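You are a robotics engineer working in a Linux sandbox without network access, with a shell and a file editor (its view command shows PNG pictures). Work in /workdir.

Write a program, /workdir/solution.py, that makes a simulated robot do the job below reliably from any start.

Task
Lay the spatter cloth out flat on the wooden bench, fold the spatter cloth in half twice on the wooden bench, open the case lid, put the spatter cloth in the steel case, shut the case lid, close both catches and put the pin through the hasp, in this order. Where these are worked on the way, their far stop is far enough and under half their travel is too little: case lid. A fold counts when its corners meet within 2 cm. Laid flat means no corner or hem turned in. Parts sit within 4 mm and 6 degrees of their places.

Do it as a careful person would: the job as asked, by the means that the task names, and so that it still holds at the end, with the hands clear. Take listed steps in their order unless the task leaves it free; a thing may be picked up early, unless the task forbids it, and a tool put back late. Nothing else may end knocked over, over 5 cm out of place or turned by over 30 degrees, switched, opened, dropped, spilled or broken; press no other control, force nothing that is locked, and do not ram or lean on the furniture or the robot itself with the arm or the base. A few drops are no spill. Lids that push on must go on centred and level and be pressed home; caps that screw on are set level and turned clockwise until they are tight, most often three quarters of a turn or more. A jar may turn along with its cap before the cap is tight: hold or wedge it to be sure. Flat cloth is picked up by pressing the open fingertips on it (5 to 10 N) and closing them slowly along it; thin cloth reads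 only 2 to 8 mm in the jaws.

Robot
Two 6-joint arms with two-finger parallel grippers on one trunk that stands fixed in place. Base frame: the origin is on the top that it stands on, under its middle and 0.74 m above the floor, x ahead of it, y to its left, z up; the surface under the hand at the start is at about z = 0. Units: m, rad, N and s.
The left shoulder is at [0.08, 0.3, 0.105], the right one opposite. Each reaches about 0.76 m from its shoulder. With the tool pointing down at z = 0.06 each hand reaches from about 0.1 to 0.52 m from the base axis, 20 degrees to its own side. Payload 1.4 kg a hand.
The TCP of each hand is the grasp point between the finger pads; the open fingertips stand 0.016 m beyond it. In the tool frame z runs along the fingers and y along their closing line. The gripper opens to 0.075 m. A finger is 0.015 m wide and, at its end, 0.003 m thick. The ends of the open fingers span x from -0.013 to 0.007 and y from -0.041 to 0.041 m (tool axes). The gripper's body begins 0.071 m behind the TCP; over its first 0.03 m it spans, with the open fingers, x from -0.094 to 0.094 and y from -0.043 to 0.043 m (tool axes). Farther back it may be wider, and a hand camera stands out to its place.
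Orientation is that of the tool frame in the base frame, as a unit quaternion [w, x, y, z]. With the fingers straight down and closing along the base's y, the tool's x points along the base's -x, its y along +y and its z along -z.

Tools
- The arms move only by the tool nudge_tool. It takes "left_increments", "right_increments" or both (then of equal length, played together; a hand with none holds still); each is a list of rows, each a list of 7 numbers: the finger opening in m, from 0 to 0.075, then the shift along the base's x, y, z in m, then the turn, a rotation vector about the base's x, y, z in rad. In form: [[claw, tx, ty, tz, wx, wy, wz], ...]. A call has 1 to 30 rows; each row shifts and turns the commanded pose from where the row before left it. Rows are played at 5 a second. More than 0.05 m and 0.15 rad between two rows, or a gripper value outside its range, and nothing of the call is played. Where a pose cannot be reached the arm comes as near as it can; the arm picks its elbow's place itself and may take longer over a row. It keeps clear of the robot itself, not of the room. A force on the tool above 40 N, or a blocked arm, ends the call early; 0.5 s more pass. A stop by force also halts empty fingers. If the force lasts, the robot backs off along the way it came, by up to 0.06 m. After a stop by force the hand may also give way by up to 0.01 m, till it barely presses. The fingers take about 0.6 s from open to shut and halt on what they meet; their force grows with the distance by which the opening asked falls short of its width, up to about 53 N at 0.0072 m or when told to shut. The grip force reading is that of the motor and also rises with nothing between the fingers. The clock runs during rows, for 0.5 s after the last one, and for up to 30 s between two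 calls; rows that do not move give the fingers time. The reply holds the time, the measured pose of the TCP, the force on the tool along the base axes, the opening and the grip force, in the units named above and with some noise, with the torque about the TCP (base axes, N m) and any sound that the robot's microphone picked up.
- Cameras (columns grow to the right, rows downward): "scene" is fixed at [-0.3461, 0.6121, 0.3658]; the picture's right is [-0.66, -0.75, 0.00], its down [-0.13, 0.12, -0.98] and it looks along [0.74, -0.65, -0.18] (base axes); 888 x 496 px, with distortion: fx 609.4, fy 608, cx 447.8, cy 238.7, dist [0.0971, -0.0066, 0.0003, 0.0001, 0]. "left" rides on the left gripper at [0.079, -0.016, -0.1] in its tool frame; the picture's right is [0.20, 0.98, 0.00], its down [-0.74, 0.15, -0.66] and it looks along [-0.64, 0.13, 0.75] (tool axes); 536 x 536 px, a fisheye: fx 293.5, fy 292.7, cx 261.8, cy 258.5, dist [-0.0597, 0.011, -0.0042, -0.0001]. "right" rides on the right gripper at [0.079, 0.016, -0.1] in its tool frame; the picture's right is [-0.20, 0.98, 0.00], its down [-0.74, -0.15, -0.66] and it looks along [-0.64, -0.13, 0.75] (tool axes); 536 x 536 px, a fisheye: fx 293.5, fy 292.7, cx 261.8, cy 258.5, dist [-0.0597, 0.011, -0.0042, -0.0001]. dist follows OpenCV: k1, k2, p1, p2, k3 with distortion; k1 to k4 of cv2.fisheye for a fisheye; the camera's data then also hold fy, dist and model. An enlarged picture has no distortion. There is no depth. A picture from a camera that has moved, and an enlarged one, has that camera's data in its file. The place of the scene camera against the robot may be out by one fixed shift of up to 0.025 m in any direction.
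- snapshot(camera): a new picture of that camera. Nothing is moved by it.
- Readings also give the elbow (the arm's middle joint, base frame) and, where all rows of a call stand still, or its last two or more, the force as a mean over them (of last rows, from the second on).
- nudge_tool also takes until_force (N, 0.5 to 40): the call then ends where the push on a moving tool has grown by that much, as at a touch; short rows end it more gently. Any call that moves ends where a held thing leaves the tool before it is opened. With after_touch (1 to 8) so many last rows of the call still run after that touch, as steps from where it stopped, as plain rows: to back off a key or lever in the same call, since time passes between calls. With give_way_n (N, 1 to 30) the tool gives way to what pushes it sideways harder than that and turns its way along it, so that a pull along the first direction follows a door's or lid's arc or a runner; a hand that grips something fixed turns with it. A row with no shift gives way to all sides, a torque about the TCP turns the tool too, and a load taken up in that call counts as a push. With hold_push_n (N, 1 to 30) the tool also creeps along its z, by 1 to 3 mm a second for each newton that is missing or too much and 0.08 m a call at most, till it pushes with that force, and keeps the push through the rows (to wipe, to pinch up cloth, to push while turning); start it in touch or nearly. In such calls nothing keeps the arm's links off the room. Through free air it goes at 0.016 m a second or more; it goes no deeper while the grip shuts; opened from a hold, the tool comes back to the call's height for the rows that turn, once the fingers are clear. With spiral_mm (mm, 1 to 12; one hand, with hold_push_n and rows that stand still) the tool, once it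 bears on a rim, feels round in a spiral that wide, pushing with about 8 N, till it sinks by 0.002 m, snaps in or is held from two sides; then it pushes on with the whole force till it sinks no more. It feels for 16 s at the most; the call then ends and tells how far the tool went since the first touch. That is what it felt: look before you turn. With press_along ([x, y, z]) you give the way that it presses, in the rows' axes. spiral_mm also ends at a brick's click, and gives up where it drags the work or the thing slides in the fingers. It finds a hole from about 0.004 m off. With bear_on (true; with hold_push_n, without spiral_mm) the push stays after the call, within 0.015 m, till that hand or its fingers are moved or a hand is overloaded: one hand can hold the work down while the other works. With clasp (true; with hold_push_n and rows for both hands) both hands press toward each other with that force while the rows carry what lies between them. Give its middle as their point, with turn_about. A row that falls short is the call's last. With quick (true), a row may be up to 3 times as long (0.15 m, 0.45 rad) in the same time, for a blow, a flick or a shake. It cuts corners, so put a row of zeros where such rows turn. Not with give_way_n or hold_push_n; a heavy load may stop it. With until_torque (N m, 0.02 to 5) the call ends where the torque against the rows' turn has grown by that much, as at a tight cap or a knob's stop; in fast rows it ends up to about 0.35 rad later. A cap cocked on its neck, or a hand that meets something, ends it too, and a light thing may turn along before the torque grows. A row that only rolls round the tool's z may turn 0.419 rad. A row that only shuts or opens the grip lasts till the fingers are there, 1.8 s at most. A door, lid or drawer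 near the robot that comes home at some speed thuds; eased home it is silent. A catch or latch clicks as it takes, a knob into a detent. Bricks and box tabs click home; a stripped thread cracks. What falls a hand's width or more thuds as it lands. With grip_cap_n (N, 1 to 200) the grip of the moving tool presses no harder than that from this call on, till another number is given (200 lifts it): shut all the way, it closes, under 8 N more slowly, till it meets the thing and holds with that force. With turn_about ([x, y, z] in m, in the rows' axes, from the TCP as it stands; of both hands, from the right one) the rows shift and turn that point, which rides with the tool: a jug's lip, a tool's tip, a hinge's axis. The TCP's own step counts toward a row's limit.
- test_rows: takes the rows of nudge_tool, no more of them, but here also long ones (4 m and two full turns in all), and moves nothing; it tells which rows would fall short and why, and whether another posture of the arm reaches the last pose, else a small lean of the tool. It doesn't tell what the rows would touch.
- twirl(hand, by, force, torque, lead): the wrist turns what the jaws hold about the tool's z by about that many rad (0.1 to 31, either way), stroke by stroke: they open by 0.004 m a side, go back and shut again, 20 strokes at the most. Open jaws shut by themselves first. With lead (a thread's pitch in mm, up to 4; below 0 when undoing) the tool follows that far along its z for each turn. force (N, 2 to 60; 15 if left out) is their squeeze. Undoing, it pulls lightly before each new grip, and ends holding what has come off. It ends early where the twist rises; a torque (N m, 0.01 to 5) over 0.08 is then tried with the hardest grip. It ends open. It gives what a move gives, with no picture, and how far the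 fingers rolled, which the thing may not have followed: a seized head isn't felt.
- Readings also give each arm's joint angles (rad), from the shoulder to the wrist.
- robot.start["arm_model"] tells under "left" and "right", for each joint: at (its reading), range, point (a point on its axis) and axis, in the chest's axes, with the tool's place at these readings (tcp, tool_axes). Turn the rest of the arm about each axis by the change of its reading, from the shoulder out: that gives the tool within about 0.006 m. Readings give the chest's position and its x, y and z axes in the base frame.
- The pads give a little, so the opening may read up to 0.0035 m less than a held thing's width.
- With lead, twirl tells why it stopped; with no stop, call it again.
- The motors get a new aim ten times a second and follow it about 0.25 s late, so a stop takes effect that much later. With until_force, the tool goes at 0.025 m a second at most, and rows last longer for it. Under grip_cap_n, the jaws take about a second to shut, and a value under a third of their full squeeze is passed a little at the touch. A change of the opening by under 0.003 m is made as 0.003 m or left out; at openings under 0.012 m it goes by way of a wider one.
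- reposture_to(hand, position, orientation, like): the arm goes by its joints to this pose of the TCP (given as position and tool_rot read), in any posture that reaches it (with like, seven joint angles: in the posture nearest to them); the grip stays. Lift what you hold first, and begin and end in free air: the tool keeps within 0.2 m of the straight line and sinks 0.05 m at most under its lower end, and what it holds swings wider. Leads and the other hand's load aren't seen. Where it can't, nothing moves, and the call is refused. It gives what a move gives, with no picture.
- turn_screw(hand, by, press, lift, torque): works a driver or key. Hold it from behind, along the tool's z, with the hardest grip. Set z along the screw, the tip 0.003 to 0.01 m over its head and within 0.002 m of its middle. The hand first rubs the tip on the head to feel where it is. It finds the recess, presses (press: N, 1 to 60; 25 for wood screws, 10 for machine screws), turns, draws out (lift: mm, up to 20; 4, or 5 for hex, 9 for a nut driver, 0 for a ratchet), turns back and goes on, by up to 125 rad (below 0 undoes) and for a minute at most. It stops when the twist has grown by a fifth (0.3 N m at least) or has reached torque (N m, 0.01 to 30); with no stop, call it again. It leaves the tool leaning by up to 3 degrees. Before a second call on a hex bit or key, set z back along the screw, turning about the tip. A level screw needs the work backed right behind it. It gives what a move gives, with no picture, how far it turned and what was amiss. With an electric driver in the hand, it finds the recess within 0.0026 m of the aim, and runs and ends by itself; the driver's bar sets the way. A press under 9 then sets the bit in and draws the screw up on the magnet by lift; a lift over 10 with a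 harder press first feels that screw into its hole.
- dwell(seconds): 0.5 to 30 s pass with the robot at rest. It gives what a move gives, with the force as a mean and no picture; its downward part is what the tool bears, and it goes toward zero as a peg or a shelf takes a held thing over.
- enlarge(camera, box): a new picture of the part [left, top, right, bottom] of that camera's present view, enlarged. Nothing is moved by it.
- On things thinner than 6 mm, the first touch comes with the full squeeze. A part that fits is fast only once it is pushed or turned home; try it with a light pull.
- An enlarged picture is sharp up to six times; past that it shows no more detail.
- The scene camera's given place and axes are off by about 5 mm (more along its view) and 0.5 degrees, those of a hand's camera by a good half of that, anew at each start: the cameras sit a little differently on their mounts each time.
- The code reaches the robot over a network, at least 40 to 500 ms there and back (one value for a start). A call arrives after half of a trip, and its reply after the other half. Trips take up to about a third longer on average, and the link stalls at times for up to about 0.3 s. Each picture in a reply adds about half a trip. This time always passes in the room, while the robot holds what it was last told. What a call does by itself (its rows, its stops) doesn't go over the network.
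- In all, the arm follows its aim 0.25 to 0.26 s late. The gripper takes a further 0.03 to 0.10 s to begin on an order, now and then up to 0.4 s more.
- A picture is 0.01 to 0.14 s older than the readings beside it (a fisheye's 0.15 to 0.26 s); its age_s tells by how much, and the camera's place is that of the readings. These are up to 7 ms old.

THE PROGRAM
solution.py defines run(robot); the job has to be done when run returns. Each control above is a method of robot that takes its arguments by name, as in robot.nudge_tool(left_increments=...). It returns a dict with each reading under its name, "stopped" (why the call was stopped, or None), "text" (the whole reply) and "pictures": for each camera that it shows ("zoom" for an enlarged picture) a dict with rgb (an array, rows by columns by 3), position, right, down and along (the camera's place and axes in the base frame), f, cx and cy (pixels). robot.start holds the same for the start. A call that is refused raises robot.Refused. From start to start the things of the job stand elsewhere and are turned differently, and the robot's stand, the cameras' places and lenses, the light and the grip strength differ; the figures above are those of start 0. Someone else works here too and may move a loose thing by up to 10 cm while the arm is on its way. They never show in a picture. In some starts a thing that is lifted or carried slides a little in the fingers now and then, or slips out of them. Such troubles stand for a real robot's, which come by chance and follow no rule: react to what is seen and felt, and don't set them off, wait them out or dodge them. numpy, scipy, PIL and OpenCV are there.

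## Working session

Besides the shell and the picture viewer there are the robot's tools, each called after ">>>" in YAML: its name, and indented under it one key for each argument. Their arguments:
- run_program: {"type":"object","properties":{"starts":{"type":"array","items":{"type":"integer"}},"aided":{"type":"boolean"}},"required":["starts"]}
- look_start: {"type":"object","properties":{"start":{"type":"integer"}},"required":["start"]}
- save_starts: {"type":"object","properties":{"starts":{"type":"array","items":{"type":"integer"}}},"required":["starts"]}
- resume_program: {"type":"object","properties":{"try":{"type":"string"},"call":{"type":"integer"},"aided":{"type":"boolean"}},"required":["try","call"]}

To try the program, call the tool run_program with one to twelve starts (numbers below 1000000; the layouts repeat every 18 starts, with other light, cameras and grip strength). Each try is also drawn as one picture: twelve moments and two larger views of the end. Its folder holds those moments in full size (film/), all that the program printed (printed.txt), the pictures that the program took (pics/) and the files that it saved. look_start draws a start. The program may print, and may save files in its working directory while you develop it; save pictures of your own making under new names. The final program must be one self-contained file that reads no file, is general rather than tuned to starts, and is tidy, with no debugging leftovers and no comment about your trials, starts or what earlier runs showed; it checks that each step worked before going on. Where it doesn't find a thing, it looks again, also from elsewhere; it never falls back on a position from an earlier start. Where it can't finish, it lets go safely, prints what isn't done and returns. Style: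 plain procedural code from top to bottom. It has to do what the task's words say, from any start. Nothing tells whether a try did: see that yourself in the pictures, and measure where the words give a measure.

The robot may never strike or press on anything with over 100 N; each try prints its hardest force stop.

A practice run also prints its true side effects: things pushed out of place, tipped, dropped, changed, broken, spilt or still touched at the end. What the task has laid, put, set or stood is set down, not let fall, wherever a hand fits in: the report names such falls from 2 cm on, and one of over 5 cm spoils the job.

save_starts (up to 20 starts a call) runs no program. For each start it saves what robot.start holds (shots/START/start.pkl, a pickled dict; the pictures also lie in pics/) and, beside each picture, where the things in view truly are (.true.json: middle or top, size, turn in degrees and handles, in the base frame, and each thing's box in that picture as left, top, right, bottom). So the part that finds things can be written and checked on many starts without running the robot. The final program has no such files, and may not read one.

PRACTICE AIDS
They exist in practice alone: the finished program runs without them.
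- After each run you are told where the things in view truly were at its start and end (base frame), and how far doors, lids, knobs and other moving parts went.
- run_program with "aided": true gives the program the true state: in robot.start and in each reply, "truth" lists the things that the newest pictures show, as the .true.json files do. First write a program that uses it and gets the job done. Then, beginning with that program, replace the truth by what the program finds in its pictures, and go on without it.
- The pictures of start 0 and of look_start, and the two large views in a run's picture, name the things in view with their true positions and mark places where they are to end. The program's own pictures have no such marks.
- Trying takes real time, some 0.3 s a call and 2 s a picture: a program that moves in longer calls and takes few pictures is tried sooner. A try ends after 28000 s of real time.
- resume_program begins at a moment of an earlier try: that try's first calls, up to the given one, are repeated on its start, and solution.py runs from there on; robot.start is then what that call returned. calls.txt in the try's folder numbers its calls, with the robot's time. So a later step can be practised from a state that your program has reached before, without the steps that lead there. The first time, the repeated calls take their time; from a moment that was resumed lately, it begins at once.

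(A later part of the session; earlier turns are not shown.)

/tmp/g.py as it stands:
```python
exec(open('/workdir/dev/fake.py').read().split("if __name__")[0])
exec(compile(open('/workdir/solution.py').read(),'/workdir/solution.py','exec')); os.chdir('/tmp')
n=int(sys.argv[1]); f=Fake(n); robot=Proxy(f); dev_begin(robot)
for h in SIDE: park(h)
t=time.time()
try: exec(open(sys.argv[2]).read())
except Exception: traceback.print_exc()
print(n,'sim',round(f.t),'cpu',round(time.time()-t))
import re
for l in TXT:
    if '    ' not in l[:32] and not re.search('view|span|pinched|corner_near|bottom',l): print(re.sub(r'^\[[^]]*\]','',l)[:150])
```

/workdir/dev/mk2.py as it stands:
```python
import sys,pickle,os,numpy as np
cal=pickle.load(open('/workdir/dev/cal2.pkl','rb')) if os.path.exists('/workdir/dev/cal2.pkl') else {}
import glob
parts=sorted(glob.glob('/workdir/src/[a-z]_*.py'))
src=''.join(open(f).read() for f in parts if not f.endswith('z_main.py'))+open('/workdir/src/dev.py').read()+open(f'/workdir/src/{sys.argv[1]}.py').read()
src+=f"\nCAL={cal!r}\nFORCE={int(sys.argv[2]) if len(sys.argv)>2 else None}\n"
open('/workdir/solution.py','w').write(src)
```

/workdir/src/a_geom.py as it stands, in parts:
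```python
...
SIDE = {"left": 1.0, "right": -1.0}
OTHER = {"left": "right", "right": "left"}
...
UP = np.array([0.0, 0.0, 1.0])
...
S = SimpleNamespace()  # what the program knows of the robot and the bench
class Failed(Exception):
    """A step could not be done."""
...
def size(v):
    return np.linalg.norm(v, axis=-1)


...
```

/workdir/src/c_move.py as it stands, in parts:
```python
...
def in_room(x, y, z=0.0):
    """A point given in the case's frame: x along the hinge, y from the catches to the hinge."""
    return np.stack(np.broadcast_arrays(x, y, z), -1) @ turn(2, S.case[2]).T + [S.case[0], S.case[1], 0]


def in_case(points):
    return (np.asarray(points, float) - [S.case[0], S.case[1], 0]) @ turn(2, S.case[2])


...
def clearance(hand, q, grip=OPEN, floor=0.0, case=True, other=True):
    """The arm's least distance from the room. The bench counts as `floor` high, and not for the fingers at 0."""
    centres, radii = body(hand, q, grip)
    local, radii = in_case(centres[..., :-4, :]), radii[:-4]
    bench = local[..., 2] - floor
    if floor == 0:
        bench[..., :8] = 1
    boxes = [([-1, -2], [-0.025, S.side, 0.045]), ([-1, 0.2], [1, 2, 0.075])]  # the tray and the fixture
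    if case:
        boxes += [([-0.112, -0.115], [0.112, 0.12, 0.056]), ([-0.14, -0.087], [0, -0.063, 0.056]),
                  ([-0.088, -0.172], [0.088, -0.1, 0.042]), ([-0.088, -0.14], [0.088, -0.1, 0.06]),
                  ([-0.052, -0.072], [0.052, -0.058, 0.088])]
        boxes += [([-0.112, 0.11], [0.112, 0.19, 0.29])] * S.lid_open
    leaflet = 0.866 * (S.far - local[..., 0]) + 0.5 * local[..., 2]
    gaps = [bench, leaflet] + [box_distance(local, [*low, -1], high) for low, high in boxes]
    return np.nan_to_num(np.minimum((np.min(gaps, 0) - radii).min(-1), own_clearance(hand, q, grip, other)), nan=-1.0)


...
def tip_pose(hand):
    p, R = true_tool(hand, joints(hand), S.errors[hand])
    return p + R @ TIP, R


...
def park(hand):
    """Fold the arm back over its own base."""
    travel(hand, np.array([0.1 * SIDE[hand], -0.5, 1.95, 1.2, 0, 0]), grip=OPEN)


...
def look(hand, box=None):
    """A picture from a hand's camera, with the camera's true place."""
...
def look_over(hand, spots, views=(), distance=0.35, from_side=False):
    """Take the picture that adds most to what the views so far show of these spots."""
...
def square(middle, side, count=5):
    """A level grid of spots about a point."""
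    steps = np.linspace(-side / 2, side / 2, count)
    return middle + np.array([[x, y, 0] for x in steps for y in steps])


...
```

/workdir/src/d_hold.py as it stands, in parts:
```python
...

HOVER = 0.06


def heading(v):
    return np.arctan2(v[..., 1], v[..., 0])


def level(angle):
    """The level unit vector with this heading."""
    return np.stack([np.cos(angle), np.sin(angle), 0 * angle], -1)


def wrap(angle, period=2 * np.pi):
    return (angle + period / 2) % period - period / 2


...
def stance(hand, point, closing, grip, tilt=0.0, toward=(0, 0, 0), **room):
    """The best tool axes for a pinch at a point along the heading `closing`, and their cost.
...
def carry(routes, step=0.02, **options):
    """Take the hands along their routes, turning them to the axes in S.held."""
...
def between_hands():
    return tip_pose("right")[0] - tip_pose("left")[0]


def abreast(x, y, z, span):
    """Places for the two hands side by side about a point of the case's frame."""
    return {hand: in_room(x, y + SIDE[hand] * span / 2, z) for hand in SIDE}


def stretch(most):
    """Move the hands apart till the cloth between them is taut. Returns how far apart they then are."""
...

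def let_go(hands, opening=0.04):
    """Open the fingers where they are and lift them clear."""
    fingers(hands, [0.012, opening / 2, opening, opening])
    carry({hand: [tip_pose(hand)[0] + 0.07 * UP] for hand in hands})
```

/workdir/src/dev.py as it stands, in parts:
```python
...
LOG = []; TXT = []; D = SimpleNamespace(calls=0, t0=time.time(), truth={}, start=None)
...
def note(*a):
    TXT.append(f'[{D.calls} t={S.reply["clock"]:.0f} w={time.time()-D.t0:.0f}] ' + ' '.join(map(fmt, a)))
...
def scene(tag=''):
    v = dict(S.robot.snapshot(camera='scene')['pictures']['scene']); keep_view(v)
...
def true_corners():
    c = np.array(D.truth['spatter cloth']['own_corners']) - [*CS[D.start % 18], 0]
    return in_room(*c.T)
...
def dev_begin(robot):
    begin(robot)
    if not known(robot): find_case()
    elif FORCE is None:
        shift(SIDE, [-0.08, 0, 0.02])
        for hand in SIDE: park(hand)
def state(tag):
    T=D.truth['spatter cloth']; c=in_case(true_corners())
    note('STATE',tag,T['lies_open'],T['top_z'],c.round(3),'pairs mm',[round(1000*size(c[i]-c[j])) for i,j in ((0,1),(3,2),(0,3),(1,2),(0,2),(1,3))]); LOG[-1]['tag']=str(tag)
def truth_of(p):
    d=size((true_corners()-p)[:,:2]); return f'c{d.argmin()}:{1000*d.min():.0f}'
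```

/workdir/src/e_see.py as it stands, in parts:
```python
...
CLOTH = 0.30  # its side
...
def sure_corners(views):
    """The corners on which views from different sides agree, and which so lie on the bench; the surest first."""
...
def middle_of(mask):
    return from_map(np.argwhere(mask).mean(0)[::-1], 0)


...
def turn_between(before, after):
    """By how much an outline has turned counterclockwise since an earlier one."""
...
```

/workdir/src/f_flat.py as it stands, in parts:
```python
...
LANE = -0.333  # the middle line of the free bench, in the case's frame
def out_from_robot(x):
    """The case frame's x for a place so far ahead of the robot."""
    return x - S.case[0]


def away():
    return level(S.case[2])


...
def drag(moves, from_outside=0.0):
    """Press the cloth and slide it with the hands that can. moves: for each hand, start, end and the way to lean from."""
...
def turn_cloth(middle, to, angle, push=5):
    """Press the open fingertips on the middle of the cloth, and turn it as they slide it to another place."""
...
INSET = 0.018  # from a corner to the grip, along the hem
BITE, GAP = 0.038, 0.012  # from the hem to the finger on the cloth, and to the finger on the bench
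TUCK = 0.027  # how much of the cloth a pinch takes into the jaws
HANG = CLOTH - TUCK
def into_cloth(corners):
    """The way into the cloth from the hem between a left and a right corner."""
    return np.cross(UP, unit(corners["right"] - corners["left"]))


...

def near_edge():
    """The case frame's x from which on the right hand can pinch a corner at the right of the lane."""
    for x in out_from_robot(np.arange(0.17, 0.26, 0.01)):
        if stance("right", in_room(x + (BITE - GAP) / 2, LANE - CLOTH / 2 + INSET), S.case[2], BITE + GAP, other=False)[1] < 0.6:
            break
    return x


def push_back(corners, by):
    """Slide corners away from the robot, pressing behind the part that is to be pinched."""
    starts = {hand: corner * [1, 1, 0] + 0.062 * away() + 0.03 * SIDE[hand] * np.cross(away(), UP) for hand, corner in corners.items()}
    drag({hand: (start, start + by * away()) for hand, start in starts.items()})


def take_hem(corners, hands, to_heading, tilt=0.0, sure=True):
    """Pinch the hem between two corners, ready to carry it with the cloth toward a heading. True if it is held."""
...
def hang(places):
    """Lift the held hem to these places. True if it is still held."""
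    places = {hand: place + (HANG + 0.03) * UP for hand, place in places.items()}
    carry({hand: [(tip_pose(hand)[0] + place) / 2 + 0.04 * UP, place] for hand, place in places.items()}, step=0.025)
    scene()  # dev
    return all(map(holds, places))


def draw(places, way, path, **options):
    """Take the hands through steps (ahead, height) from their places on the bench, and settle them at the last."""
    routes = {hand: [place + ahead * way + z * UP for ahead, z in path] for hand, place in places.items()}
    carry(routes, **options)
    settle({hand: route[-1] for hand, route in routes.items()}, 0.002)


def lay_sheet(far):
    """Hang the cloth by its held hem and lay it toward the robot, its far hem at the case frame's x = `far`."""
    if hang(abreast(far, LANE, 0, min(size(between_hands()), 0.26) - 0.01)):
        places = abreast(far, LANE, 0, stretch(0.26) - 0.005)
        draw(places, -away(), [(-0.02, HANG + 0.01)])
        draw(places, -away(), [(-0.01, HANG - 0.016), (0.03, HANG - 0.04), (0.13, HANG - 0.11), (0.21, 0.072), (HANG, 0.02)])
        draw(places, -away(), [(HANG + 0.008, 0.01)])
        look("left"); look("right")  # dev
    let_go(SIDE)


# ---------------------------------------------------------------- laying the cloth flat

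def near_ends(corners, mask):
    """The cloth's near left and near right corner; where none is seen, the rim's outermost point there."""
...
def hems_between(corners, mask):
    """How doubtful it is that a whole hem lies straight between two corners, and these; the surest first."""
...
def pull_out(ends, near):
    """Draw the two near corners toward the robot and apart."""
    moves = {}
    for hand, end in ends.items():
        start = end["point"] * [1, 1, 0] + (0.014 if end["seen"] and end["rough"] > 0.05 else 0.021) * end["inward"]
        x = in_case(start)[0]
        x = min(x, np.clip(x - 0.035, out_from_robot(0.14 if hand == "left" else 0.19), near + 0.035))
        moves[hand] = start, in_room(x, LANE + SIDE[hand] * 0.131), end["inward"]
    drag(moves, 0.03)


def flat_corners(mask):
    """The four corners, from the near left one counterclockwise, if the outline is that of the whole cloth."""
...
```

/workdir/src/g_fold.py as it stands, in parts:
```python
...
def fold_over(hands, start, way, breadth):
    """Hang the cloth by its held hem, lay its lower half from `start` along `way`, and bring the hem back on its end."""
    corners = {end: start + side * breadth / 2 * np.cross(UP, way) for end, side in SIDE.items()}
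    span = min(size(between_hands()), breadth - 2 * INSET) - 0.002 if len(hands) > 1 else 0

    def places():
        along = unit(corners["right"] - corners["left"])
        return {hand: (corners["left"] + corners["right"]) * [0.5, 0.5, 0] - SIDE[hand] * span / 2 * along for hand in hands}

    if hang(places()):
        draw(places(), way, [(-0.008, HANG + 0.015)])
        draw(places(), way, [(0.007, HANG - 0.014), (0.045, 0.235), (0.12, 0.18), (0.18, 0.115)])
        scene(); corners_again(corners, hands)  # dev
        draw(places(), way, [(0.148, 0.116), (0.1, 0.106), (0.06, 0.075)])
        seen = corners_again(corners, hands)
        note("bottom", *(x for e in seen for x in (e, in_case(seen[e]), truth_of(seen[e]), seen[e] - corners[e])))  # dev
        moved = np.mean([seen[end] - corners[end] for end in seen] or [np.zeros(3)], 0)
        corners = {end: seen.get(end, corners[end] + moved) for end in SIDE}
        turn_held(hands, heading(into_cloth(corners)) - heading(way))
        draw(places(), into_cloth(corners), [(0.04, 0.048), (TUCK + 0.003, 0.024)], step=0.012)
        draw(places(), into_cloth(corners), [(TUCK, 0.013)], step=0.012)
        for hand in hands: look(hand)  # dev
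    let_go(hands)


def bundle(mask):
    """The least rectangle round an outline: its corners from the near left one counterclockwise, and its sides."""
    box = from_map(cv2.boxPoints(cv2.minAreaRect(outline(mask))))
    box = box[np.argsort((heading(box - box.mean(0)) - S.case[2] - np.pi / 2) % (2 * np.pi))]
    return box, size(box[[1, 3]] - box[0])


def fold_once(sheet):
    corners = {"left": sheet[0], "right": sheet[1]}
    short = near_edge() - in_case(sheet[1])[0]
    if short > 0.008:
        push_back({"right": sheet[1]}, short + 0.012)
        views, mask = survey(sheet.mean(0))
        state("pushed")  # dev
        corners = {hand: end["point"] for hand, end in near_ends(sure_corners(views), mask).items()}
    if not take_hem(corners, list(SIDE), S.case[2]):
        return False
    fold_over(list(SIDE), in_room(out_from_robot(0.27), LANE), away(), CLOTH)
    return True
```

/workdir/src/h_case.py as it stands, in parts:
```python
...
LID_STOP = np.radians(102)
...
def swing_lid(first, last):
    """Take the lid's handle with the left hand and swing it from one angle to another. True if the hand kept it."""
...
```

```bash
cd /workdir; cat src/h_case.py; sed -n 1,41p src/x8.py
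```

```text
# ---------------------------------------------------------------- the lid and the catches

HINGE, HANDLE = np.array([0, 0.115, 0.05]), np.array([0, -0.065, 0.081])  # in the case's frame, when shut
LID_STOP = np.radians(102)
CATCH_PIVOT, CATCH_TAB = np.array([0, -0.118, 0.015]), np.array([0, -0.135, 0.0625])
CATCH_OPEN, CATCH_X = np.radians(50), (-0.07, 0.07)


def swung(points, pivot, angle):
    """Where points of the case lie in the room when turned by angles about an axis along the hinge."""
    return in_room(*np.moveaxis((turn(0, angle) @ (points - pivot)[..., None])[..., 0] + pivot, -1, 0))


def best_path(hand, options, grip, **room):
    """Of several (cost, fingertip places, tool axes), the one that leaves the arm the most room."""
    costs = []
    for cost, tips, R in options:
        q = joints_at(hand, np.r_[tips, tips - 0.045 * R[:, :, 2]], np.r_[R, R])
        costs.append(cost + np.nan_to_num(strain(hand, q, grip, **room) + 0.03 * (q[:, 4:] ** 2).sum(1), nan=1e6).max())
    note("best_path", hand, min(costs), options[np.argmin(costs)][2][0][:, 2], options[np.argmin(costs)][2][0][:, 0])  # dev
    if min(costs) > 6:
        raise Failed("a place is out of reach")
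    return options[np.argmin(costs)][1:]


def swing_lid(first, last):
    """Take the lid's handle with the left hand and swing it from one angle to another. True if the hand kept it."""
    angles, options = np.linspace(first, last, 30), []
    for lean in np.arange(-0.4, 0.81, 0.1):
        for tilt, share in ((0, 0.7), (0, 0.6), (0, 0.55)):
            R = turn(2, S.case[2]) @ turn(0, -tilt - share * angles) @ hand_axes(0, lean)
            options.append((lean ** 2 + tilt ** 2 + (0.7 - share) ** 2, swung(HANDLE, HINGE, -angles) + 0.011 * R[:, :, 2], R))
    tips, R = best_path("left", options, 0.012, case=False)
    travel("left", joints_at("left", tips[0] - 0.045 * R[0, :, 2], R[0]), grip=0.032)
    look("left")  # dev
    go("left", tips[0] - 0.018 * R[0, :, 2], R[0], step=0.02)
    settle({"left": tips[0] - 0.018 * R[0, :, 2]}, 0.002)
    shift(["left"], 0.018 * R[0, :, 2], 0.01)
    settle({"left": tips[0]}, 0.003)
    fingers(["left"], [0] * 6, grip_cap_n=15)
    look("left")  # dev
    path = joints_at("left", tips, R)
    kept = 0.004 < width("left") < 0.02 and not follow({"left": path[:26]}, 0.015) and not follow({"left": path[25:]}, 0.005)
    kept = kept and 0.004 < width("left") < 0.02
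    note("lid", kept, tip_pose("left")[0] - tips[-1], D.truth["case lid"]["now"])  # dev
    scene()  # dev
    fingers(["left"], [0.02, 0.03, 0.03], grip_cap_n=200)
    shift(["left"], -0.045 * R[-1, :, 2], 0.02)
    return kept


def push_catch(x):
    """Lift a catch's tab along its arc on the slanting side of the right hand's shut fingers, and press it home."""
    angles, options = np.linspace(CATCH_OPEN + 0.2, -0.2, 20), []
    tabs = swung(CATCH_TAB + [x, 0, 0], CATCH_PIVOT, angles)
    for slant in (0.7, 0.8, 0.9):
        for roll in np.arange(4) * np.pi / 2:
            for bearing in (-0.2, 0, 0.2):
                R = turn(2, S.case[2] + np.pi / 2 + bearing) @ turn(1, -slant) @ turn(2, roll) @ DOWN
                face = unit(np.cross(R[:, 2], -level(S.case[2])))
                options.append(((slant - 0.8) ** 2 + bearing ** 2, tabs + 0.011 * R[:, 2] - 0.006 * face, np.array([R] * len(tabs))))
    tips, R = best_path("right", options, 0, case=False)
    ready = tips[0] - 0.04 * level(S.case[2] + np.pi / 2) + 0.015 * UP
    travel("right", joints_at("right", ready + 0.04 * UP, R[0]), grip=0, floor=0.02)
    go("right", ready, R[0], step=0.02)
    go("right", tips[0], R[0], step=0.015)
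    settle({"right": tips[0]}, 0.002)
    look("right"); scene()  # dev
    follow({"right": joints_at("right", tips, R)}, 0.006)
    for _ in range(4):  # dev
        scene(); note("catch", [(k, t["now"]) for k, t in D.truth.items() if "catch" in k])  # dev
        if "click" in S.reply["text"]: break  # dev
        shift(["right"], 0.008 * level(S.case[2] + np.pi / 2), 0.004)  # dev
    look("right")  # dev
    go("right", tips[-1] - 0.07 * R[0, :, 2], R[0])


# ---------------------------------------------------------------- the pin

HASP = (0, -0.1265, 0.054)  # the top of its hole
PIN_RADIUS, PIN_REACH = 0.0075, 0.041  # of the head; from the head's middle to the point
PIN_SLANT = 0.55


def yellowness(view):
    red, yellow = tints(view)
    return np.where(red < 0.35, yellow, 0)


def pins_in(view):
    """The pins that a view shows lying on the bench: the middle of the head, the way to the point, and a score."""
    found, (red, yellow) = [], tints(view)
    for part in blobs(yellowness(view) > 0.55, 12)[:8]:
        rim = on_plane(view, outline(part), PIN_RADIUS)
        head = on_plane(view, np.argwhere(part).mean(0)[::-1], PIN_RADIUS)
        if not 0.007 < size(rim - head).max() < 0.019:
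            continue
        ways = level(np.radians(np.arange(0, 360, 1.0)))
        shank = head + ways[:, None] * np.arange(0.015, 0.038, 0.001)[:, None]
        aside = np.cross(UP, ways)[:, None]
        steel = [np.mean([sample(view, -yellow - red, shank + d * aside).mean(1) for d in ds], 0)
                 for ds in ((-0.0015, 0, 0.0015), (-0.0065,), (0.0065,))]
        score = steel[0] - np.maximum(steel[1], steel[2]).clip(0)
        best = np.argmax(score)
        near = (ways @ ways[best] > 0.96) * np.maximum(score - score[best] / 2, 0)
        note("pin?", in_case(head), score[best], np.degrees(heading(ways[best])), size(rim - head).max())  # dev
        if score[best] > 0.12:
            found.append(SimpleNamespace(head=head, way=unit(near @ ways), score=score[best]))
    return sorted(found, key=lambda pin: -pin.score)


def close_up(hand, point, span):
    """An enlarged picture of so wide a part of the room about a point."""
    view = dict(S.robot.start["pictures"][hand])
    view["eye"], view["axes"] = true_camera(hand, joints(hand), S.errors[hand])
    half = max(span / 2 / size(point - view["eye"]) * view["f"], 45)
    middle = np.clip(project(view, point), half, np.array(view["rgb"].shape[1::-1]) - 1 - half)
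    return look(hand, [*(middle - half), *(middle + half)])


def find_pin(near=None):
    """Look for the pin where it was last, then all over the free bench."""
    places = [(0.15, 0.13, "left"), (0.17, -0.05, "left"), (0.3, -0.15, "right"), (0.3, -0.35, "right"), (0.3, 0.25, "left")]
    if near is not None:
        places.insert(0, (*near[:2], "left" if in_case(near)[1] > -0.16 else "right"))
    for x, y, hand in 2 * places:
        park(OTHER[hand])
        pins = [pin for pin in pins_in(look_over(hand, square([x, y, 0], 0.2), distance=0.3)) if in_case(pin.head)[1] < 0.2]
        if pins:
            return pin_seen(hand, pins[0]) or pins[0]
    raise Failed("the pin was not found")


def pin_seen(hand, pin):
    """The pin as an enlarged picture shows it, or None if it is no longer about there."""
    pins = [p for p in pins_in(close_up(hand, pin.head + 0.015 * pin.way, 0.14)) if size(p.head - pin.head) < 0.02]
    t = D.truth["locking pin"]; note("pin", *((pins[0].head + 0.016 * pins[0].way - S.case * [1, 1, 0] + [*CS[D.start % 18], 0] - t["centre"], np.degrees(heading(pins[0].way)), t["yaw"]) if pins else ()))  # dev
    return pins[0] if pins else None


def pin_poses(hand, points, R, grip):
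    """The cost of holding the pin's head at these points with these axes, and of coming down on them."""
    cost = 0
    for rise in (0, 0.05):
        q = joints_at(hand, points + 0.004 * R[..., 2] + rise * UP, R)
        cost = cost + strain(hand, q, grip, 0.01, other=False) + 0.02 * np.nan_to_num((q[..., 4:] ** 2).sum(-1))
    return cost


def slanting_grip(pin):
    """The right hand's axes for a grip in which the pin can be stood upright, and their cost."""
    R = hand_axes(heading(-pin.way), -PIN_SLANT)
    return R, pin_poses("right", pin.head, R, 0.035)


def easy_grip(pin):
    """Any hand and axes with which the pin can be picked up, and their cost."""
    skew, flip, lean = (a.ravel() for a in np.meshgrid(np.arange(-0.6, 0.61, 0.1), (0, np.pi), np.arange(-0.6, 0.61, 0.1)))
    R = hand_axes(heading(pin.way) + skew + flip, lean)
    costs = {hand: pin_poses(hand, pin.head, R, 0.035) + 6 * skew ** 2 + lean ** 2 for hand in SIDE}
    hand = min(SIDE, key=lambda h: costs[h].min())
    return hand, R[np.argmin(costs[hand])], costs[hand].min()


def lay_pin(hand, head, way):
    """Lay the held pin on the free bench, turned for the slanting grip. Returns where."""
    x, y, yaw = (a.ravel() for a in np.meshgrid(np.arange(-0.12, 0.05, 0.03), (-0.22, -0.25, -0.28), np.arange(0, 6.3, 0.15)))
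    pins = SimpleNamespace(head=in_room(x, y, PIN_RADIUS), way=level(yaw))
    R = turn(2, yaw) @ np.array([way, [0, 1, 0] * np.sign(way[:1]) * -1, np.cross(way, [0, 1, 0]) * -np.sign(way[0])])
    cost = pin_poses(hand, pins.head, R, 0.035) + 5 * size(pins.head - in_room(-0.04, -0.25)) ** 2
    cost += sum(slanting_grip(SimpleNamespace(head=pins.head, way=level(yaw + off)))[1] for off in (-0.2, 0, 0.2))
    k = np.argmin(np.nan_to_num(cost, nan=1e9))
    note("lay_pin", hand, in_case(pins.head[k]), yaw[k], cost[k], R[k][:, 2])  # dev
    aim = pins.head[k] - R[k] @ head
    travel(hand, joints_at(hand, aim + 0.06 * UP, R[k]), floor=0.03)
    go(hand, aim + 0.015 * UP, R[k], step=0.015)
    settle({hand: aim + 0.012 * UP})
    shift([hand], -0.012 * UP, 0.006)
    settle({hand: aim}, 0.0015)
    fingers([hand], [0.014, 0.018, 0.024, 0.035])
    shift([hand], 0.07 * UP, 0.02)
    return pins.head[k]


def take_pin(hand, pin, R):
    """Grip the pin by its head. Returns the head's place and the way to the point in tool axes, or None."""
    travel(hand, joints_at(hand, pin.head + 0.05 * UP, R), grip=0.035, floor=0.03)
    seen = pin_seen(hand, pin)
    if seen is None or seen.way @ pin.way < 0.9:
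        return None
    R = turn(2, wrap(heading(seen.way) - heading(pin.way))) @ R
    aim = seen.head + 0.004 * R[:, 2] - 0.002 * seen.way
    go(hand, aim + 0.02 * UP, R, step=0.02)
    settle({hand: aim + 0.018 * UP}, 0.001)
    shift([hand], -0.016 * UP, 0.008)
    settle({hand: aim + 0.001 * UP}, 0.0015)
    tip, R = tip_pose(hand)
    fingers([hand], [0.026, 0.02, 0.014, 0.008, 0, 0, 0])
    look(hand)  # dev
    shift([hand], 0.07 * UP, 0.015)
    if holds_pin(hand):
        return (seen.head - tip) @ R * [1, 0, 1], unit(seen.way @ R * [1, 0, 1])
    fingers([hand], [0.035] * 2)
    return None


def holds_pin(hand):
    return 0.009 < width(hand) < 0.018


def upright(way):
    """Tool axes, all round, with which a pin held that way points straight down."""
    yaws = np.radians(np.arange(0, 360, 10))
    return turn(2, yaws) @ spin(unit(np.cross(way, -UP) + [0, 1e-9, 0]) * np.arccos(-way[2]))


def insert_pin(hand, head, way):
    """Stand the pin over the hasp and lower it through. True if it went all the way in."""
    R = upright(way)
    hole = in_room(*HASP)
    tips = hole + 0.011 * UP - R @ head
    cost = sum(strain(hand, joints_at(hand, tips + rise * UP, R), 0.03, 0.01, case=False, other=False) for rise in (0, 0.05))
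    for k in range(len(R)):
        centres, radii = body(hand, joints_at(hand, tips[k], R[k]), 0.03)
        cost[k] += 2000 * np.nan_to_num(np.maximum(radii + 0.008 - box_distance(in_case(centres), [-0.112, -0.14, 0], [0.112, 0.12, 0.065]), 0)[6:] ** 2, nan=1).sum()
    cost += 0.05 * np.nan_to_num((joints_at(hand, tips, R)[:, 4:] ** 2).sum(1))
    tip, R = tips[np.argmin(cost)], R[np.argmin(cost)]
    note("insert", hand, cost.min(), R[:, 2], R[:, 0])  # dev
    travel(hand, joints_at(hand, tip + 0.075 * UP, R))
    go(hand, tip + 0.04 * UP, R, step=0.015)
    settle({hand: tip + 0.036 * UP})
    close_up(hand, hole + 0.015 * UP, 0.09)  # dev
    for _ in range(2):  # dev
        look_over(OTHER[hand], [hole + 0.005 * UP, hole + 0.02 * UP], LOG[-2:-1] if _ else (), 0.25); close_up(OTHER[hand], hole + 0.015 * UP, 0.09)  # dev
    note("pin truth", D.truth["locking pin"], "hole", np.add(HASP, [*CS[D.start % 18], 0]))  # dev
    shift([hand], -0.04 * UP, 0.004, until_force=5)
    if tip_pose(hand)[0][2] > tip[2] + 0.012:
        close_up(OTHER[hand], hole + 0.015 * UP, 0.09)  # dev
        fingers([hand], [0] * 3, hold_push_n=8, press_along=[0, 0, -1], spiral_mm=5)
    close_up(OTHER[hand], hole + 0.015 * UP, 0.09)  # dev
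    note("pin depth", tip_pose(hand)[0] - tip)  # dev
    if tip_pose(hand)[0][2] > tip[2] + 0.008:
        return False
    fingers([hand], [0.018, 0.03, 0.03])
    shift([hand], -0.06 * R[:, 2], 0.02)
    close_up(OTHER[hand], hole + 0.015 * UP, 0.09)  # dev
    return True


def pin_the_hasp():
    near = None
    for _ in range(8):
        pin = find_pin(near)
        near = pin.head
        hand, (R, cost) = "right", slanting_grip(pin)
        slanting = cost < 1
        if not slanting:
            hand, R, cost = easy_grip(pin)
        note("pin grip", hand, slanting, cost, in_case(pin.head))  # dev
        park(OTHER[hand])
        held = take_pin(hand, pin, R)
        if held and slanting and insert_pin(hand, *held):
            return
        if held and holds_pin(hand):
            shift([hand], 0.05 * UP * slanting + 0.001 * UP)
            near = lay_pin(hand, *held)
    raise Failed("the pin is not through the hasp")
def report(tag,views,mask):
    t=true_corners(); T=D.truth['spatter cloth']
    note('STATE',tag,T['lies_open'],T['top_z'],in_case(t).round(3),'area',mask.sum()/9e4,'views',len(views),'last',len(LOG)-1)
def hangnote(tag):
    note('HANG',tag,in_case(true_corners()).round(2),D.truth['spatter cloth']['lies_open'])
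def shake():
    hangnote('before')
    if D.start%2==0: return
    rows=[[0,x,0,0,0,0,0] for x in (-.03,-.03,-.03,0,-.07,0,.08,0,-.08,0,.08,0,-.08,0,.07,0,0,0,0,0,0,0,.02,.02,.02,.02,.01,0,0,0)]
    play({h:rows for h in SIDE},quick=True); scene(); hangnote('shaken')
def cloth_part():
    laid=0
    for n in range(8):
        park('left'); views,mask=survey(in_room(far_edge()-.15,LANE)); report(n,views,mask)
        if laid>=3 or S.reply['clock']>380: break
        if laid and take_near_hem(mask):
            laid+=lay_sheet(0.15 if S.case[0]>.34 else 0.19)
        elif laid and S.grip['right']==0: pass
        else:
            laid=0
            if take_any(views,mask) and take_lowest() and lay_triangle() and take_tip(): laid=int(lay_sheet(0.21))
        put_down()
def case_part():
    global LANE
    def shots(*spots):
        for p in spots:
            look_over('right',[p],distance=0.22); close_up('right',p,0.12)
    shots(in_room(0,-.13,.05))
    park('right'); swing_lid(0,LID_STOP+0.02); S.lid_open=True; scene(); note('lid now',D.truth['case lid']['now'])
    look_over('right',square(in_room(0,0,0.02),0.2)); park('right')
    swing_lid(LID_STOP,-0.03); S.lid_open=False; park('left'); scene(); note('lid now',D.truth['case lid']['now'])
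    for x in CATCH_X: push_catch(x)
    shots(in_room(-.07,-.13,.05),in_room(.07,-.13,.05))
    views,mask=survey(in_room(far_edge()-.15,LANE))
    if take_any(views,mask):
        carry({'right':[tip_pose('right')[0]+.15*UP,in_room(0,-.42,.3),in_room(.02,-.44,.15),in_room(.04,-.5,.05)]}); let_go(['right'])
    pin_the_hasp(); scene()
def main(robot):
    dev_begin(robot)
    if D.start in (0,10,12,13): case_part()
    else: cloth_part()
```

```bash
cd /workdir; python - <<'E'
p='src/d_hold.py'; s=open(p).read()
s=s.replace('''def let_go(hands, opening=0.04):''','''def let_go(hands, opening=0.06):''')
s=s.replace("HOVER = 0.06\n","HOVER = 0.06\nRELEASE = 0.022  # from this height the pinched pleat springs open as it lands\n")
open(p,'w').write(s)
p='src/f_flat.py'; s=open(p).read()
a=s.index('def near_edge'); b=s.index('def push_back')
s=s[:a]+'''def near_edge(hand):
    """The case frame's x from which on a hand can pinch a corner at its side of the lane."""
    for x in out_from_robot(np.arange(0.14, 0.26, 0.01)):
        point = in_room(x + (BITE - GAP) / 2, LANE + SIDE[hand] * (CLOTH / 2 - INSET))
        if stance(hand, point, S.case[2], BITE + GAP, other=False)[1] < 0.6:
            break
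    return x


'''+s[b:]
s=s.replace('''(0.21, 0.072), (HANG, 0.02)])
        draw(places, -away(), [(HANG + 0.008, 0.01)])
''','''(0.21, 0.072), (HANG, RELEASE)])
''')
a=s.index('# ---------------------------------------------------------------- laying the cloth flat')
s=s[:a]+'''def lay_away():
    """Hang the cloth by its held hem and lay it down away from the robot, so that its other hem lies nearest."""
    start = out_from_robot(0.27)
    if hang(abreast(start, LANE, 0, min(size(between_hands()), 0.26) - 0.01)):
        places = abreast(start, LANE, 0, stretch(0.26) - 0.005)
        draw(places, away(), [(-0.008, HANG + 0.015)])
        draw(places, away(), [(0.007, HANG - 0.014), (0.045, 0.235), (0.12, 0.18), (0.17, 0.115), (0.13, 0.07), (0.09, 0.03)])
    let_go(SIDE)


'''+s[a:]
s=s.replace('''x = min(x, np.clip(x - 0.035, out_from_robot(0.14 if hand == "left" else 0.19), near + 0.035))''','''x = min(x, np.clip(x - 0.035, near[hand], near["right"] + 0.035))''')
open(p,'w').write(s)
p='src/g_fold.py'; s=open(p).read()
s=s.replace('''        draw(places(), into_cloth(corners), [(0.04, 0.048), (TUCK + 0.003, 0.024)], step=0.012)
        draw(places(), into_cloth(corners), [(TUCK, 0.013)], step=0.012)
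''','''        draw(places(), into_cloth(corners), [(0.045, 0.052), (TUCK + 0.006, RELEASE + 0.003)], step=0.012)
''')
s=s.replace("short = near_edge() -","short = near_edge(\"right\") -")
s+='''

def stow(length):
    """Carry the held packet over the open case and lay it on the floor, from the hinge toward the catches."""
    way, drop = level(S.case[2] - np.pi / 2), length - TUCK
    far = in_room(0, length / 2, 0.004)
    carry({"right": [tip_pose("right")[0] * [1, 1, 0] + (drop + 0.1) * UP]})
    scene()  # dev
    draw({"right": far}, way, [(0.1, drop + 0.1), (0.01, drop + 0.06), (0, drop + 0.012)])
    scene(); look("right")  # dev
    draw({"right": far}, way, [(0.008, drop - 0.012), (0.05, drop - 0.035), (drop - 0.03, 0.055), (drop - 0.006, RELEASE + 0.003)], step=0.012)
    look("right")  # dev
    let_go(["right"])
'''
open(p,'w').write(s)
E
cat > src/x13.py <<'E'
def peek(tag,middle):
    park('left'); views,mask=survey(middle); state(tag); box,sides=bundle(mask); note('bundle',sides,mask.sum()/9e4,in_case(box).round(3)); return mask,box,sides
_survey=survey
def survey(middle):
    if S.reply['clock']>600: raise Failed('time')
    return _survey(middle)
def true_turn(a,b):
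    a=(a-a.mean(0))*[1,1,0]; b=(b-b.mean(0))*[1,1,0]; return np.arctan2(np.cross(a,b)[:,2].sum(),(a*b).sum())
def lay_flat():
    near, heap = {hand: near_edge(hand) for hand in SIDE}, in_room(out_from_robot(0.315), LANE)
    note('near',near['left']+S.case[0],near['right']+S.case[0])
    far = min(S.far - 0.015, near['right'] + CLOTH, out_from_robot(0.45 + 0.2 * max(S.case[1] - 0.095, 0)))
    to_turn, before, pulls, misses, laid, swap = None, None, 0, 0, False, False
    for _ in range(24):
        park("left")
        views, mask = survey(in_room(far - CLOTH / 2, LANE))
        state("flat")
        sheet, corners = flat_corners(mask), sure_corners(views)
        T=D.truth['spatter cloth']
        if sheet is not None: return sheet
        if laid and T['lies_open']>=.96: return bundle(mask)[0]
        ends = near_ends(corners, mask)
        points = {hand: end["point"] for hand, end in ends.items()}
        span = size(points["left"] - points["right"])
        note("ends", span, *(x for e in ends.values() for x in (truth_of(e["point"]), e["doubt"], e["rough"])))
        if before is not None:
            done=true_turn(before[1],true_corners()); note('turned',done,turn_between(before[0],mask))
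            to_turn, before = to_turn - done, None
        elif to_turn is None:
            aim = S.case[2] + np.pi / 4 - (heading(corners[0]["inward"]) if corners else 0)
            to_turn = 1.7 + wrap(aim - 1.7, np.pi / 2)
        try:
            if laid:
                laid=False
                hems=[(d+.5*abs(a),a,h) for d,h in hems_between(corners,mask) for a in [wrap(S.case[2]-heading(into_cloth(h)))] if d<14]
                d,to_turn,hem=min(hems,key=lambda h:h[0]) if hems else (0,-np.pi/2,None)
                note('HEM',d,to_turn,*([truth_of(p) for p in hem.values()] if hem else ()))
                if abs(to_turn)>2.5: swap,to_turn=True,0
                elif abs(to_turn)>.6 and hem and D.start in (2,3,13):
                    first='left' if to_turn<0 else 'right'; way=into_cloth(hem); moves=[]
                    for hand in (first,OTHER[first]):
                        inward=level(heading(way)-SIDE[hand]*np.pi/4)
                        moves.append((hem[hand]*[1,1,0]+.028*inward,in_room(near['right']+.035,LANE+SIDE[hand]*(.09 if hand==first else .125))))
                    for m in moves: drag({'right':m}); scene()
                    to_turn=0; continue
            short={hand:near[hand]-in_case(p)[0] for hand,p in points.items()}
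            if abs(to_turn) > 0.55:
                before = mask,true_corners()
                turn_cloth(middle_of(mask), heap, np.clip(1.15 * to_turn,-2.3,2.3))
            elif pulls < 2 and (span < 0.27 or max(end["rough"] for end in ends.values()) > 0.07) and not (swap and span>.2):
                pull_out(ends, near)
                pulls += 1
            elif max(short.values())>.012 and misses<3:
                push_back({h:points[h] for h in SIDE if short[h]>-.01}, max(short.values())+.012)
                misses += 1
            elif take_hem(points, list(SIDE), S.case[2], (0, 0, 0.05, -0.03)[misses % 4], False):
                if swap: lay_away()
                else: lay_sheet(far)
                to_turn, pulls, misses, laid, swap = 0, 0, 0, not swap, False
            else:
                misses += 1
                pulls -= misses % 2 == 0
        except Failed as e:
            note('FAILED',e); misses+=1
    raise Failed("the cloth does not lie flat")
def main(robot):
    global RELEASE
    dev_begin(robot)
    RELEASE={0:.018,7:.018,1:.018,8:.027,12:.027,9:.027}.get(D.start,.022)
    sheet=lay_flat()
    for _ in range(2):
        if fold_once(sheet): break
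        sheet=peek('again',sheet.mean(0))[1]
    else: return
    mask,box,sides=peek('fold1',in_room(out_from_robot(.345),LANE))
    way=level(S.case[2]+np.pi/2)
    if D.start not in (4,10):
        for tilt in (.03,.07):
            if take_hem({'left':box[1],'right':box[2]},['right'],heading(way),tilt,False): break
        else: return
        fold_over(['right'],in_room(out_from_robot(.33),LANE-.075),way,CLOTH/2)
    else:
        to=in_room(out_from_robot(.38),LANE+.05); left=np.pi/2
        for _ in range(3):
            turn_cloth(middle_of(mask),to,left*1.1); mask,box,sides=peek('strip',to)
            long=box[1]-box[0] if sides[0]>sides[1] else box[3]-box[0]
            left=wrap(S.case[2]-heading(long)-.6,np.pi)+.6
            if abs(left)<.3: break
        for tilt in (.03,.07):
            if take_hem({'left':box[0],'right':box[1]},list(SIDE),S.case[2],tilt,False): break
        else: return
        fold_over(list(SIDE),in_room(out_from_robot(.28),LANE+.05),away(),CLOTH/2)
    mask,box,sides=peek('fold2',in_room(out_from_robot(.345),LANE))
    park('right'); swing_lid(0,LID_STOP+0.02); S.lid_open=True; park('left')
    hem={'left':box[1],'right':box[2]} if D.start not in (4,10) else {'left':box[0],'right':box[1]}
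    for tilt in (.08,.13):
        if take_hem(hem,['right'],heading(way),tilt,False): break
    else: return
    stow(.15)
    for _ in range(2): look_over('right',square(in_room(0,0,0.004),0.2),LOG[-1:] if _ else (),.3)
    state('stowed')
E
cd dev; python mk2.py x13 0; cat > /tmp/s.py <<'E'
for s_ in (0,):
    print({h:round(near_edge(h)+S.case[0],3) for h in SIDE})
    D.truth['spatter cloth']['lies_open']=.9
    C={'left':in_room(out_from_robot(.2),LANE+.15),'right':in_room(out_from_robot(.2),LANE-.15)}
    print(take_hem(C,list(SIDE),S.case[2],0,False)); lay_away()
    park('left'); park('right'); S.lid_open=True
    way=level(S.case[2]+np.pi/2)
    print(take_hem({'left':in_room(out_from_robot(.255),LANE-.075),'right':in_room(out_from_robot(.405),LANE-.075)},['right'],heading(way),.08,False))
    stow(.15)
E
for n in 0 3 17 4; do python mk2.py x13 $n; python /tmp/g.py $n /tmp/s.py; done
```

```text
{'left': np.float64(0.14), 'right': np.float64(0.15)}
True
True
0 sim 75 cpu 13
 take_hem 0.09588 0.3 [0.1,0.05]
 carry left room 0.1434 clear 0.02843 jump 0.1024 z [0.26,-0.69,-0.68] y [0.94,0.02,0.34]
 carry right room 0.1374 clear 0.02843 jump 0.1414 z [0.6,-0.08,-0.8] y [-0.8,-0.03,-0.6]
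 carry left room 0.1478 clear 0.09447 jump 0.0347 z [0.25,-0.64,-0.73] y [0.95,0.01,0.32]
 carry right room 0.136 clear 0.09447 jump 0.01947 z [0.57,-0.09,-0.82] y [-0.82,-0.01,-0.57]
 carry left room 0.1493 clear 0.02624 jump 0.05108 z [0.08,-0.24,-0.97] y [1.0,-0.02,0.09]
 carry right room 0.136 clear 0.04047 jump 0.0649 z [-0.1,0.04,-0.99] y [-1.0,-0.02,0.1]
 carry left room 0.1524 clear 0.02624 jump 0.03398 z [0.15,-0.34,-0.93] y [0.99,-0.02,0.17]
 carry right room 0.1982 clear 0.04047 jump 0.04921 z [-0.05,0.03,-1.0] y [-1.0,-0.03,0.05]
 take_hem 0.0001972 0.15 [0.08]
 carry right room 0.1403 clear 0.05714 jump 0.1294 z [0.35,0.05,-0.94] y [0.29,0.95,0.16]
 carry right room 0.1403 clear 0.01949 jump 0.2249 z [0.26,0.36,-0.89] y [0.29,0.86,0.43]
 carry right room 0.1366 clear -0.02995 jump 0.1388 z [0.2,-0.13,-0.97] y [0.3,0.95,-0.07]
 carry right room 0.1408 clear -0.02995 jump 0.3316 z [0.3,-0.04,-0.95] y [0.29,0.96,0.05]
{'left': np.float64(0.14), 'right': np.float64(0.15)}
True
True
3 sim 75 cpu 12
 take_hem 0.1029 0.3 [0.2,0.25]
 carry left room 0.1406 clear 0.02735 jump 0.1293 z [0.24,-0.77,-0.6] y [0.94,0.04,0.33]
 carry right room 0.1387 clear 0.0255 jump 0.158 z [0.48,-0.41,-0.77] y [0.86,0.03,0.52]
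 carry left room 0.1484 clear 0.07515 jump 0.03566 z [0.22,-0.73,-0.64] y [0.95,0.01,0.31]
 carry right room 0.139 clear 0.07515 jump 0.01629 z [0.44,-0.42,-0.8] y [0.88,0.02,0.48]
 carry left room 0.1432 clear 0.01607 jump 0.06786 z [0.23,-0.32,-0.92] y [0.97,-0.03,0.25]
 carry right room 0.139 clear 0.03092 jump 0.05689 z [-0.04,-0.22,-0.98] y [1.0,-0.02,-0.04]
 carry left room 0.1432 clear 0.01607 jump 0.03353 z [0.21,-0.45,-0.87] y [0.97,-0.02,0.25]
 carry right room 0.3214 clear 0.03033 jump 0.04621 z [0.01,-0.23,-0.97] y [1.0,-0.02,0.02]
 take_hem 0.001317 0.15 [0.08]
 carry right room 0.1386 clear 0.05506 jump 0.1281 z [0.38,0.04,-0.92] y [0.31,0.93,0.18]
 carry right room 0.1386 clear 0.01685 jump 0.2459 z [0.11,0.36,-0.93] y [0.3,0.88,0.38]
 carry right room 0.1472 clear -0.03309 jump 0.1394 z [0.18,-0.05,-0.98] y [0.31,0.95,0.01]
 carry right room 0.1408 clear -0.03309 jump 0.29 z [0.18,-0.03,-0.98] y [0.33,0.94,0.03]
{'left': np.float64(0.14), 'right': np.float64(0.16)}
True
True
17 sim 76 cpu 11
 take_hem 0.1037 0.3 [0.05,0.2]
 carry left room 0.1407 clear 0.02742 jump 0.1577 z [0.3,-0.56,-0.77] y [0.94,0.05,0.34]
 carry right room 0.1357 clear 0.02742 jump 0.1561 z [0.62,0.28,-0.73] y [-0.77,0.01,-0.64]
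 carry left room 0.1431 clear 0.1129 jump 0.01796 z [0.27,-0.54,-0.8] y [0.96,0.04,0.29]
 carry right room 0.1317 clear 0.1134 jump 0.026 z [0.6,0.27,-0.75] y [-0.78,-0.0,-0.62]
 carry left room 0.1431 clear 0.02757 jump 0.05016 z [-0.01,-0.07,-1.0] y [1.0,0.01,-0.01]
 carry right room 0.1359 clear 0.02757 jump 0.06008 z [0.01,0.21,-0.98] y [-1.0,-0.05,-0.02]
 carry left room 0.1515 clear 0.02757 jump 0.03265 z [0.07,-0.15,-0.99] y [1.0,0.02,0.07]
 carry right room 0.3159 clear 0.02757 jump 0.05104 z [0.05,0.21,-0.98] y [-1.0,-0.04,-0.06]
 take_hem 0.001894 0.15 [0.08]
 carry right room 0.1409 clear 0.05102 jump 0.1482 z [0.33,0.19,-0.92] y [-0.06,0.98,0.18]
 carry right room 0.1409 clear 0.03234 jump 0.2184 z [0.28,0.62,-0.73] y [-0.04,0.77,0.64]
 carry right room 0.1363 clear -0.02433 jump 0.1533 z [0.38,0.06,-0.92] y [-0.16,0.99,0.0]
 carry right room 0.138 clear -0.02433 jump 0.2908 z [0.31,0.22,-0.92] y [-0.1,0.97,0.2]
{'left': np.float64(0.14), 'right': np.float64(0.16)}
True
True
4 sim 76 cpu 13
 take_hem 0.08431 0.3 [0.15,0.05]
 carry left room 0.1409 clear 0.03224 jump 0.09975 z [0.25,-0.61,-0.76] y [0.96,0.05,0.27]
 carry right room 0.1371 clear 0.03224 jump 0.1448 z [0.65,-0.09,-0.76] y [-0.76,0.0,-0.65]
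 carry left room 0.1452 clear 0.1038 jump 0.02109 z [0.23,-0.57,-0.79] y [0.97,0.03,0.26]
 carry right room 0.136 clear 0.1038 jump 0.01707 z [0.62,-0.1,-0.78] y [-0.78,0.0,-0.63]
 carry left room 0.1452 clear 0.02579 jump 0.04604 z [0.06,-0.16,-0.98] y [1.0,0.03,0.05]
 carry right room 0.136 clear 0.04088 jump 0.06543 z [-0.01,-0.03,-1.0] y [-1.0,0.01,0.01]
 carry left room 0.1497 clear 0.02579 jump 0.03401 z [0.12,-0.26,-0.96] y [0.99,0.03,0.12]
 carry right room 0.2917 clear 0.04087 jump 0.05127 z [0.03,-0.04,-1.0] y [-1.0,0.01,-0.03]
 take_hem 0.0003245 0.15 [0.08]
 carry right room 0.1414 clear 0.05624 jump 0.1507 z [0.39,0.08,-0.92] y [0.0,1.0,0.09]
 carry right room 0.1414 clear 0.03151 jump 0.2286 z [0.35,0.5,-0.79] y [0.01,0.84,0.54]
 carry right room 0.1464 clear -0.03248 jump 0.1561 z [0.24,0.03,-0.97] y [-0.02,1.0,0.03]
 carry right room 0.1452 clear -0.03248 jump 0.3236 z [0.33,0.09,-0.94] y [0.01,0.99,0.1]
```

```bash
cd /workdir; grep -E "take_hem |STATE|ends " runs/020_start3/log.txt | cut -c1-220 | sed -n 9,30p; python - <<'E'
p='src/c_move.py'; s=open(p).read()
old=s[s.index("    if case:\n"):s.index("    leaflet = 0.866")]
new='''    if case:
        boxes += [([-0.14, -0.087], [-0.106, -0.063, 0.056]), ([-0.088, -0.172], [0.088, -0.106, 0.042]),
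                  ([-0.088, -0.14], [0.088, -0.106, 0.06])]  # the ring and the catches
    if case and S.lid_open:
        boxes += [([-0.112, -0.115], [0.112, -0.106, 0.05]), ([-0.112, 0.106], [0.112, 0.19, 0.05]), ([-0.112, 0.11], [0.112, 0.19, 0.29])]
        boxes += [([x - 0.003, -0.115], [x + 0.003, 0.115, 0.05]) for x in (-0.109, 0.109)]
    elif case:
        boxes += [([-0.112, -0.115], [0.112, 0.12, 0.056]), ([-0.052, -0.072], [0.052, -0.058, 0.088])]
'''
s=s.replace(old,new); open(p,'w').write(s)
p='src/f_flat.py'; s=open(p).read()
s=s.replace("np.arange(0.14, 0.26, 0.01)","np.arange(0.15, 0.26, 0.01)").replace("other=False)[1] < 0.6:","other=False)[1] < 0.15:")
open(p,'w').write(s)
E
cd dev; for n in 0 3 17 4 1 7; do python mk2.py x13 $n; python /tmp/g.py $n /tmp/s.py | sed -n '1p;17,19p'; done
```

```text
[99 t=199 w=366] take_hem 0.0973 0.2964 [0.25,0.05]
[148 t=303 w=629] STATE flat 0.52 0.05 [[-0.229,-0.221,0.001],[-0.112,-0.179,0.001],[0.016,-0.32,0.001],[-0.222,-0.473,0.001]] pairs mm [124.0,283.0,252.0,190.0,264.0,314.0]
[148 t=303 w=630] ends 0.3172 c0:51 4.5 1 c3:22 4.544 0.02259
[178 t=367 w=748] STATE flat 0.61 0.045 [[-0.221,-0.223,0.006],[-0.048,-0.179,0.001],[0.066,-0.336,0.001],[-0.171,-0.497,0.001]] pairs mm [179.0,287.0,279.0,194.0,308.0,341.0]
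[178 t=367 w=749] ends 0.2889 c0:11 4.405 0.02559 c3:2 4.5 1
[209 t=432 w=862] STATE flat 0.61 0.044 [[-0.229,-0.22,0.02],[-0.054,-0.178,0.001],[0.068,-0.335,0.001],[-0.161,-0.494,0.001]] pairs mm [181.0,279.0,283.0,199.0,319.0,334.0]
[209 t=432 w=862] ends 0.2928 c0:6 4.5 1 c3:8 3.36 0.01171
[240 t=494 w=962] STATE flat 0.62 0.044 [[-0.216,-0.216,0.016],[-0.054,-0.178,0.001],[0.068,-0.335,0.001],[-0.18,-0.49,0.001]] pairs mm [167.0,292.0,277.0,199.0,308.0,336.0]
[240 t=494 w=963] ends 0.281 c0:16 4.5 1 c3:8 3.412 0.01433
[240 t=494 w=963] take_hem 10.1 0.281 [0.75,0.4]
[251 t=518 w=994] STATE flat 0.62 0.044 [[-0.216,-0.216,0.016],[-0.054,-0.178,0.001],[0.068,-0.335,0.001],[-0.18,-0.49,0.001]] pairs mm [167.0,292.0,277.0,199.0,308.0,336.0]
[251 t=518 w=994] ends 0.2836 c0:12 4.5 1 c3:8 2.894 0.01154
[251 t=518 w=994] take_hem 8.044 0.2836 [0.73,0.4029]
[262 t=547 w=1028] STATE flat 0.62 0.044 [[-0.216,-0.216,0.016],[-0.054,-0.178,0.001],[0.068,-0.335,0.001],[-0.18,-0.49,0.001]] pairs mm [167.0,292.0,277.0,199.0,308.0,336.0]
[262 t=547 w=1029] ends 0.2815 c0:13 4.5 1 c3:6 2.236 0.01631
[292 t=607 w=1114] STATE flat 0.63 0.044 [[-0.222,-0.223,0.013],[-0.054,-0.178,0.001],[0.068,-0.335,0.001],[-0.176,-0.494,0.001]] pairs mm [174.0,291.0,275.0,199.0,311.0,339.0]
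[292 t=607 w=1114] ends 0.2824 c0:11 4.5 1 c3:8 3.547 0.01106
[292 t=607 w=1114] take_hem 12.27 0.2824 [0.7631,0.4509]
[303 t=626 w=1138] STATE flat 0.63 0.044 [[-0.222,-0.223,0.013],[-0.054,-0.178,0.001],[0.068,-0.335,0.001],[-0.176,-0.494,0.001]] pairs mm [174.0,291.0,275.0,199.0,311.0,339.0]
[303 t=626 w=1139] ends 0.2899 c0:13 3.204 0.02761 c3:7 4.006 0.0125
[303 t=626 w=1139] take_hem 8.57 0.2899 [0.75,0.45]
{'left': np.float64(0.15), 'right': np.float64(0.16)}
 carry right room 0.1487 clear 0.01925 jump 0.03462 z [-0.0,0.04,-1.0] y [0.29,0.96,0.04]
 carry right room 0.1486 clear 0.02917 jump 0.03557 z [0.1,0.13,-0.99] y [0.29,0.94,0.16]
{'left': np.float64(0.17), 'right': np.float64(0.16)}
 carry right room 0.1472 clear 0.01716 jump 0.0462 z [-0.03,0.08,-1.0] y [0.33,0.94,0.06]
 carry right room 0.1564 clear 0.02801 jump 0.03499 z [0.04,0.13,-0.99] y [0.33,0.93,0.13]
{'left': np.float64(0.15), 'right': np.float64(0.16)}
 carry right room 0.1454 clear 0.03234 jump 0.03897 z [0.06,0.23,-0.97] y [-0.03,0.97,0.23]
 carry right room 0.1504 clear 0.03501 jump 0.0358 z [0.11,0.33,-0.94] y [-0.05,0.94,0.33]
{'left': np.float64(0.15), 'right': np.float64(0.16)}
 carry right room 0.1442 clear 0.03151 jump 0.02995 z [0.09,0.18,-0.98] y [0.01,0.98,0.18]
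 carry right room 0.1507 clear 0.03528 jump 0.03665 z [0.19,0.24,-0.95] y [-0.0,0.97,0.25]
{'left': np.float64(0.15), 'right': np.float64(0.16)}
 carry right room 0.1476 clear 0.01978 jump 0.04231 z [-0.03,0.05,-1.0] y [-0.01,1.0,0.05]
 carry right room 0.1486 clear 0.04038 jump 0.03437 z [0.04,0.13,-0.99] y [-0.01,0.99,0.13]
{'left': np.float64(0.15), 'right': np.float64(0.17)}
 carry right room 0.1507 clear 0.02717 jump 0.0283 z [0.03,0.12,-0.99] y [-0.02,0.99,0.12]
 carry right room 0.1513 clear 0.03834 jump 0.03509 z [0.14,0.2,-0.97] y [-0.03,0.98,0.19]
```

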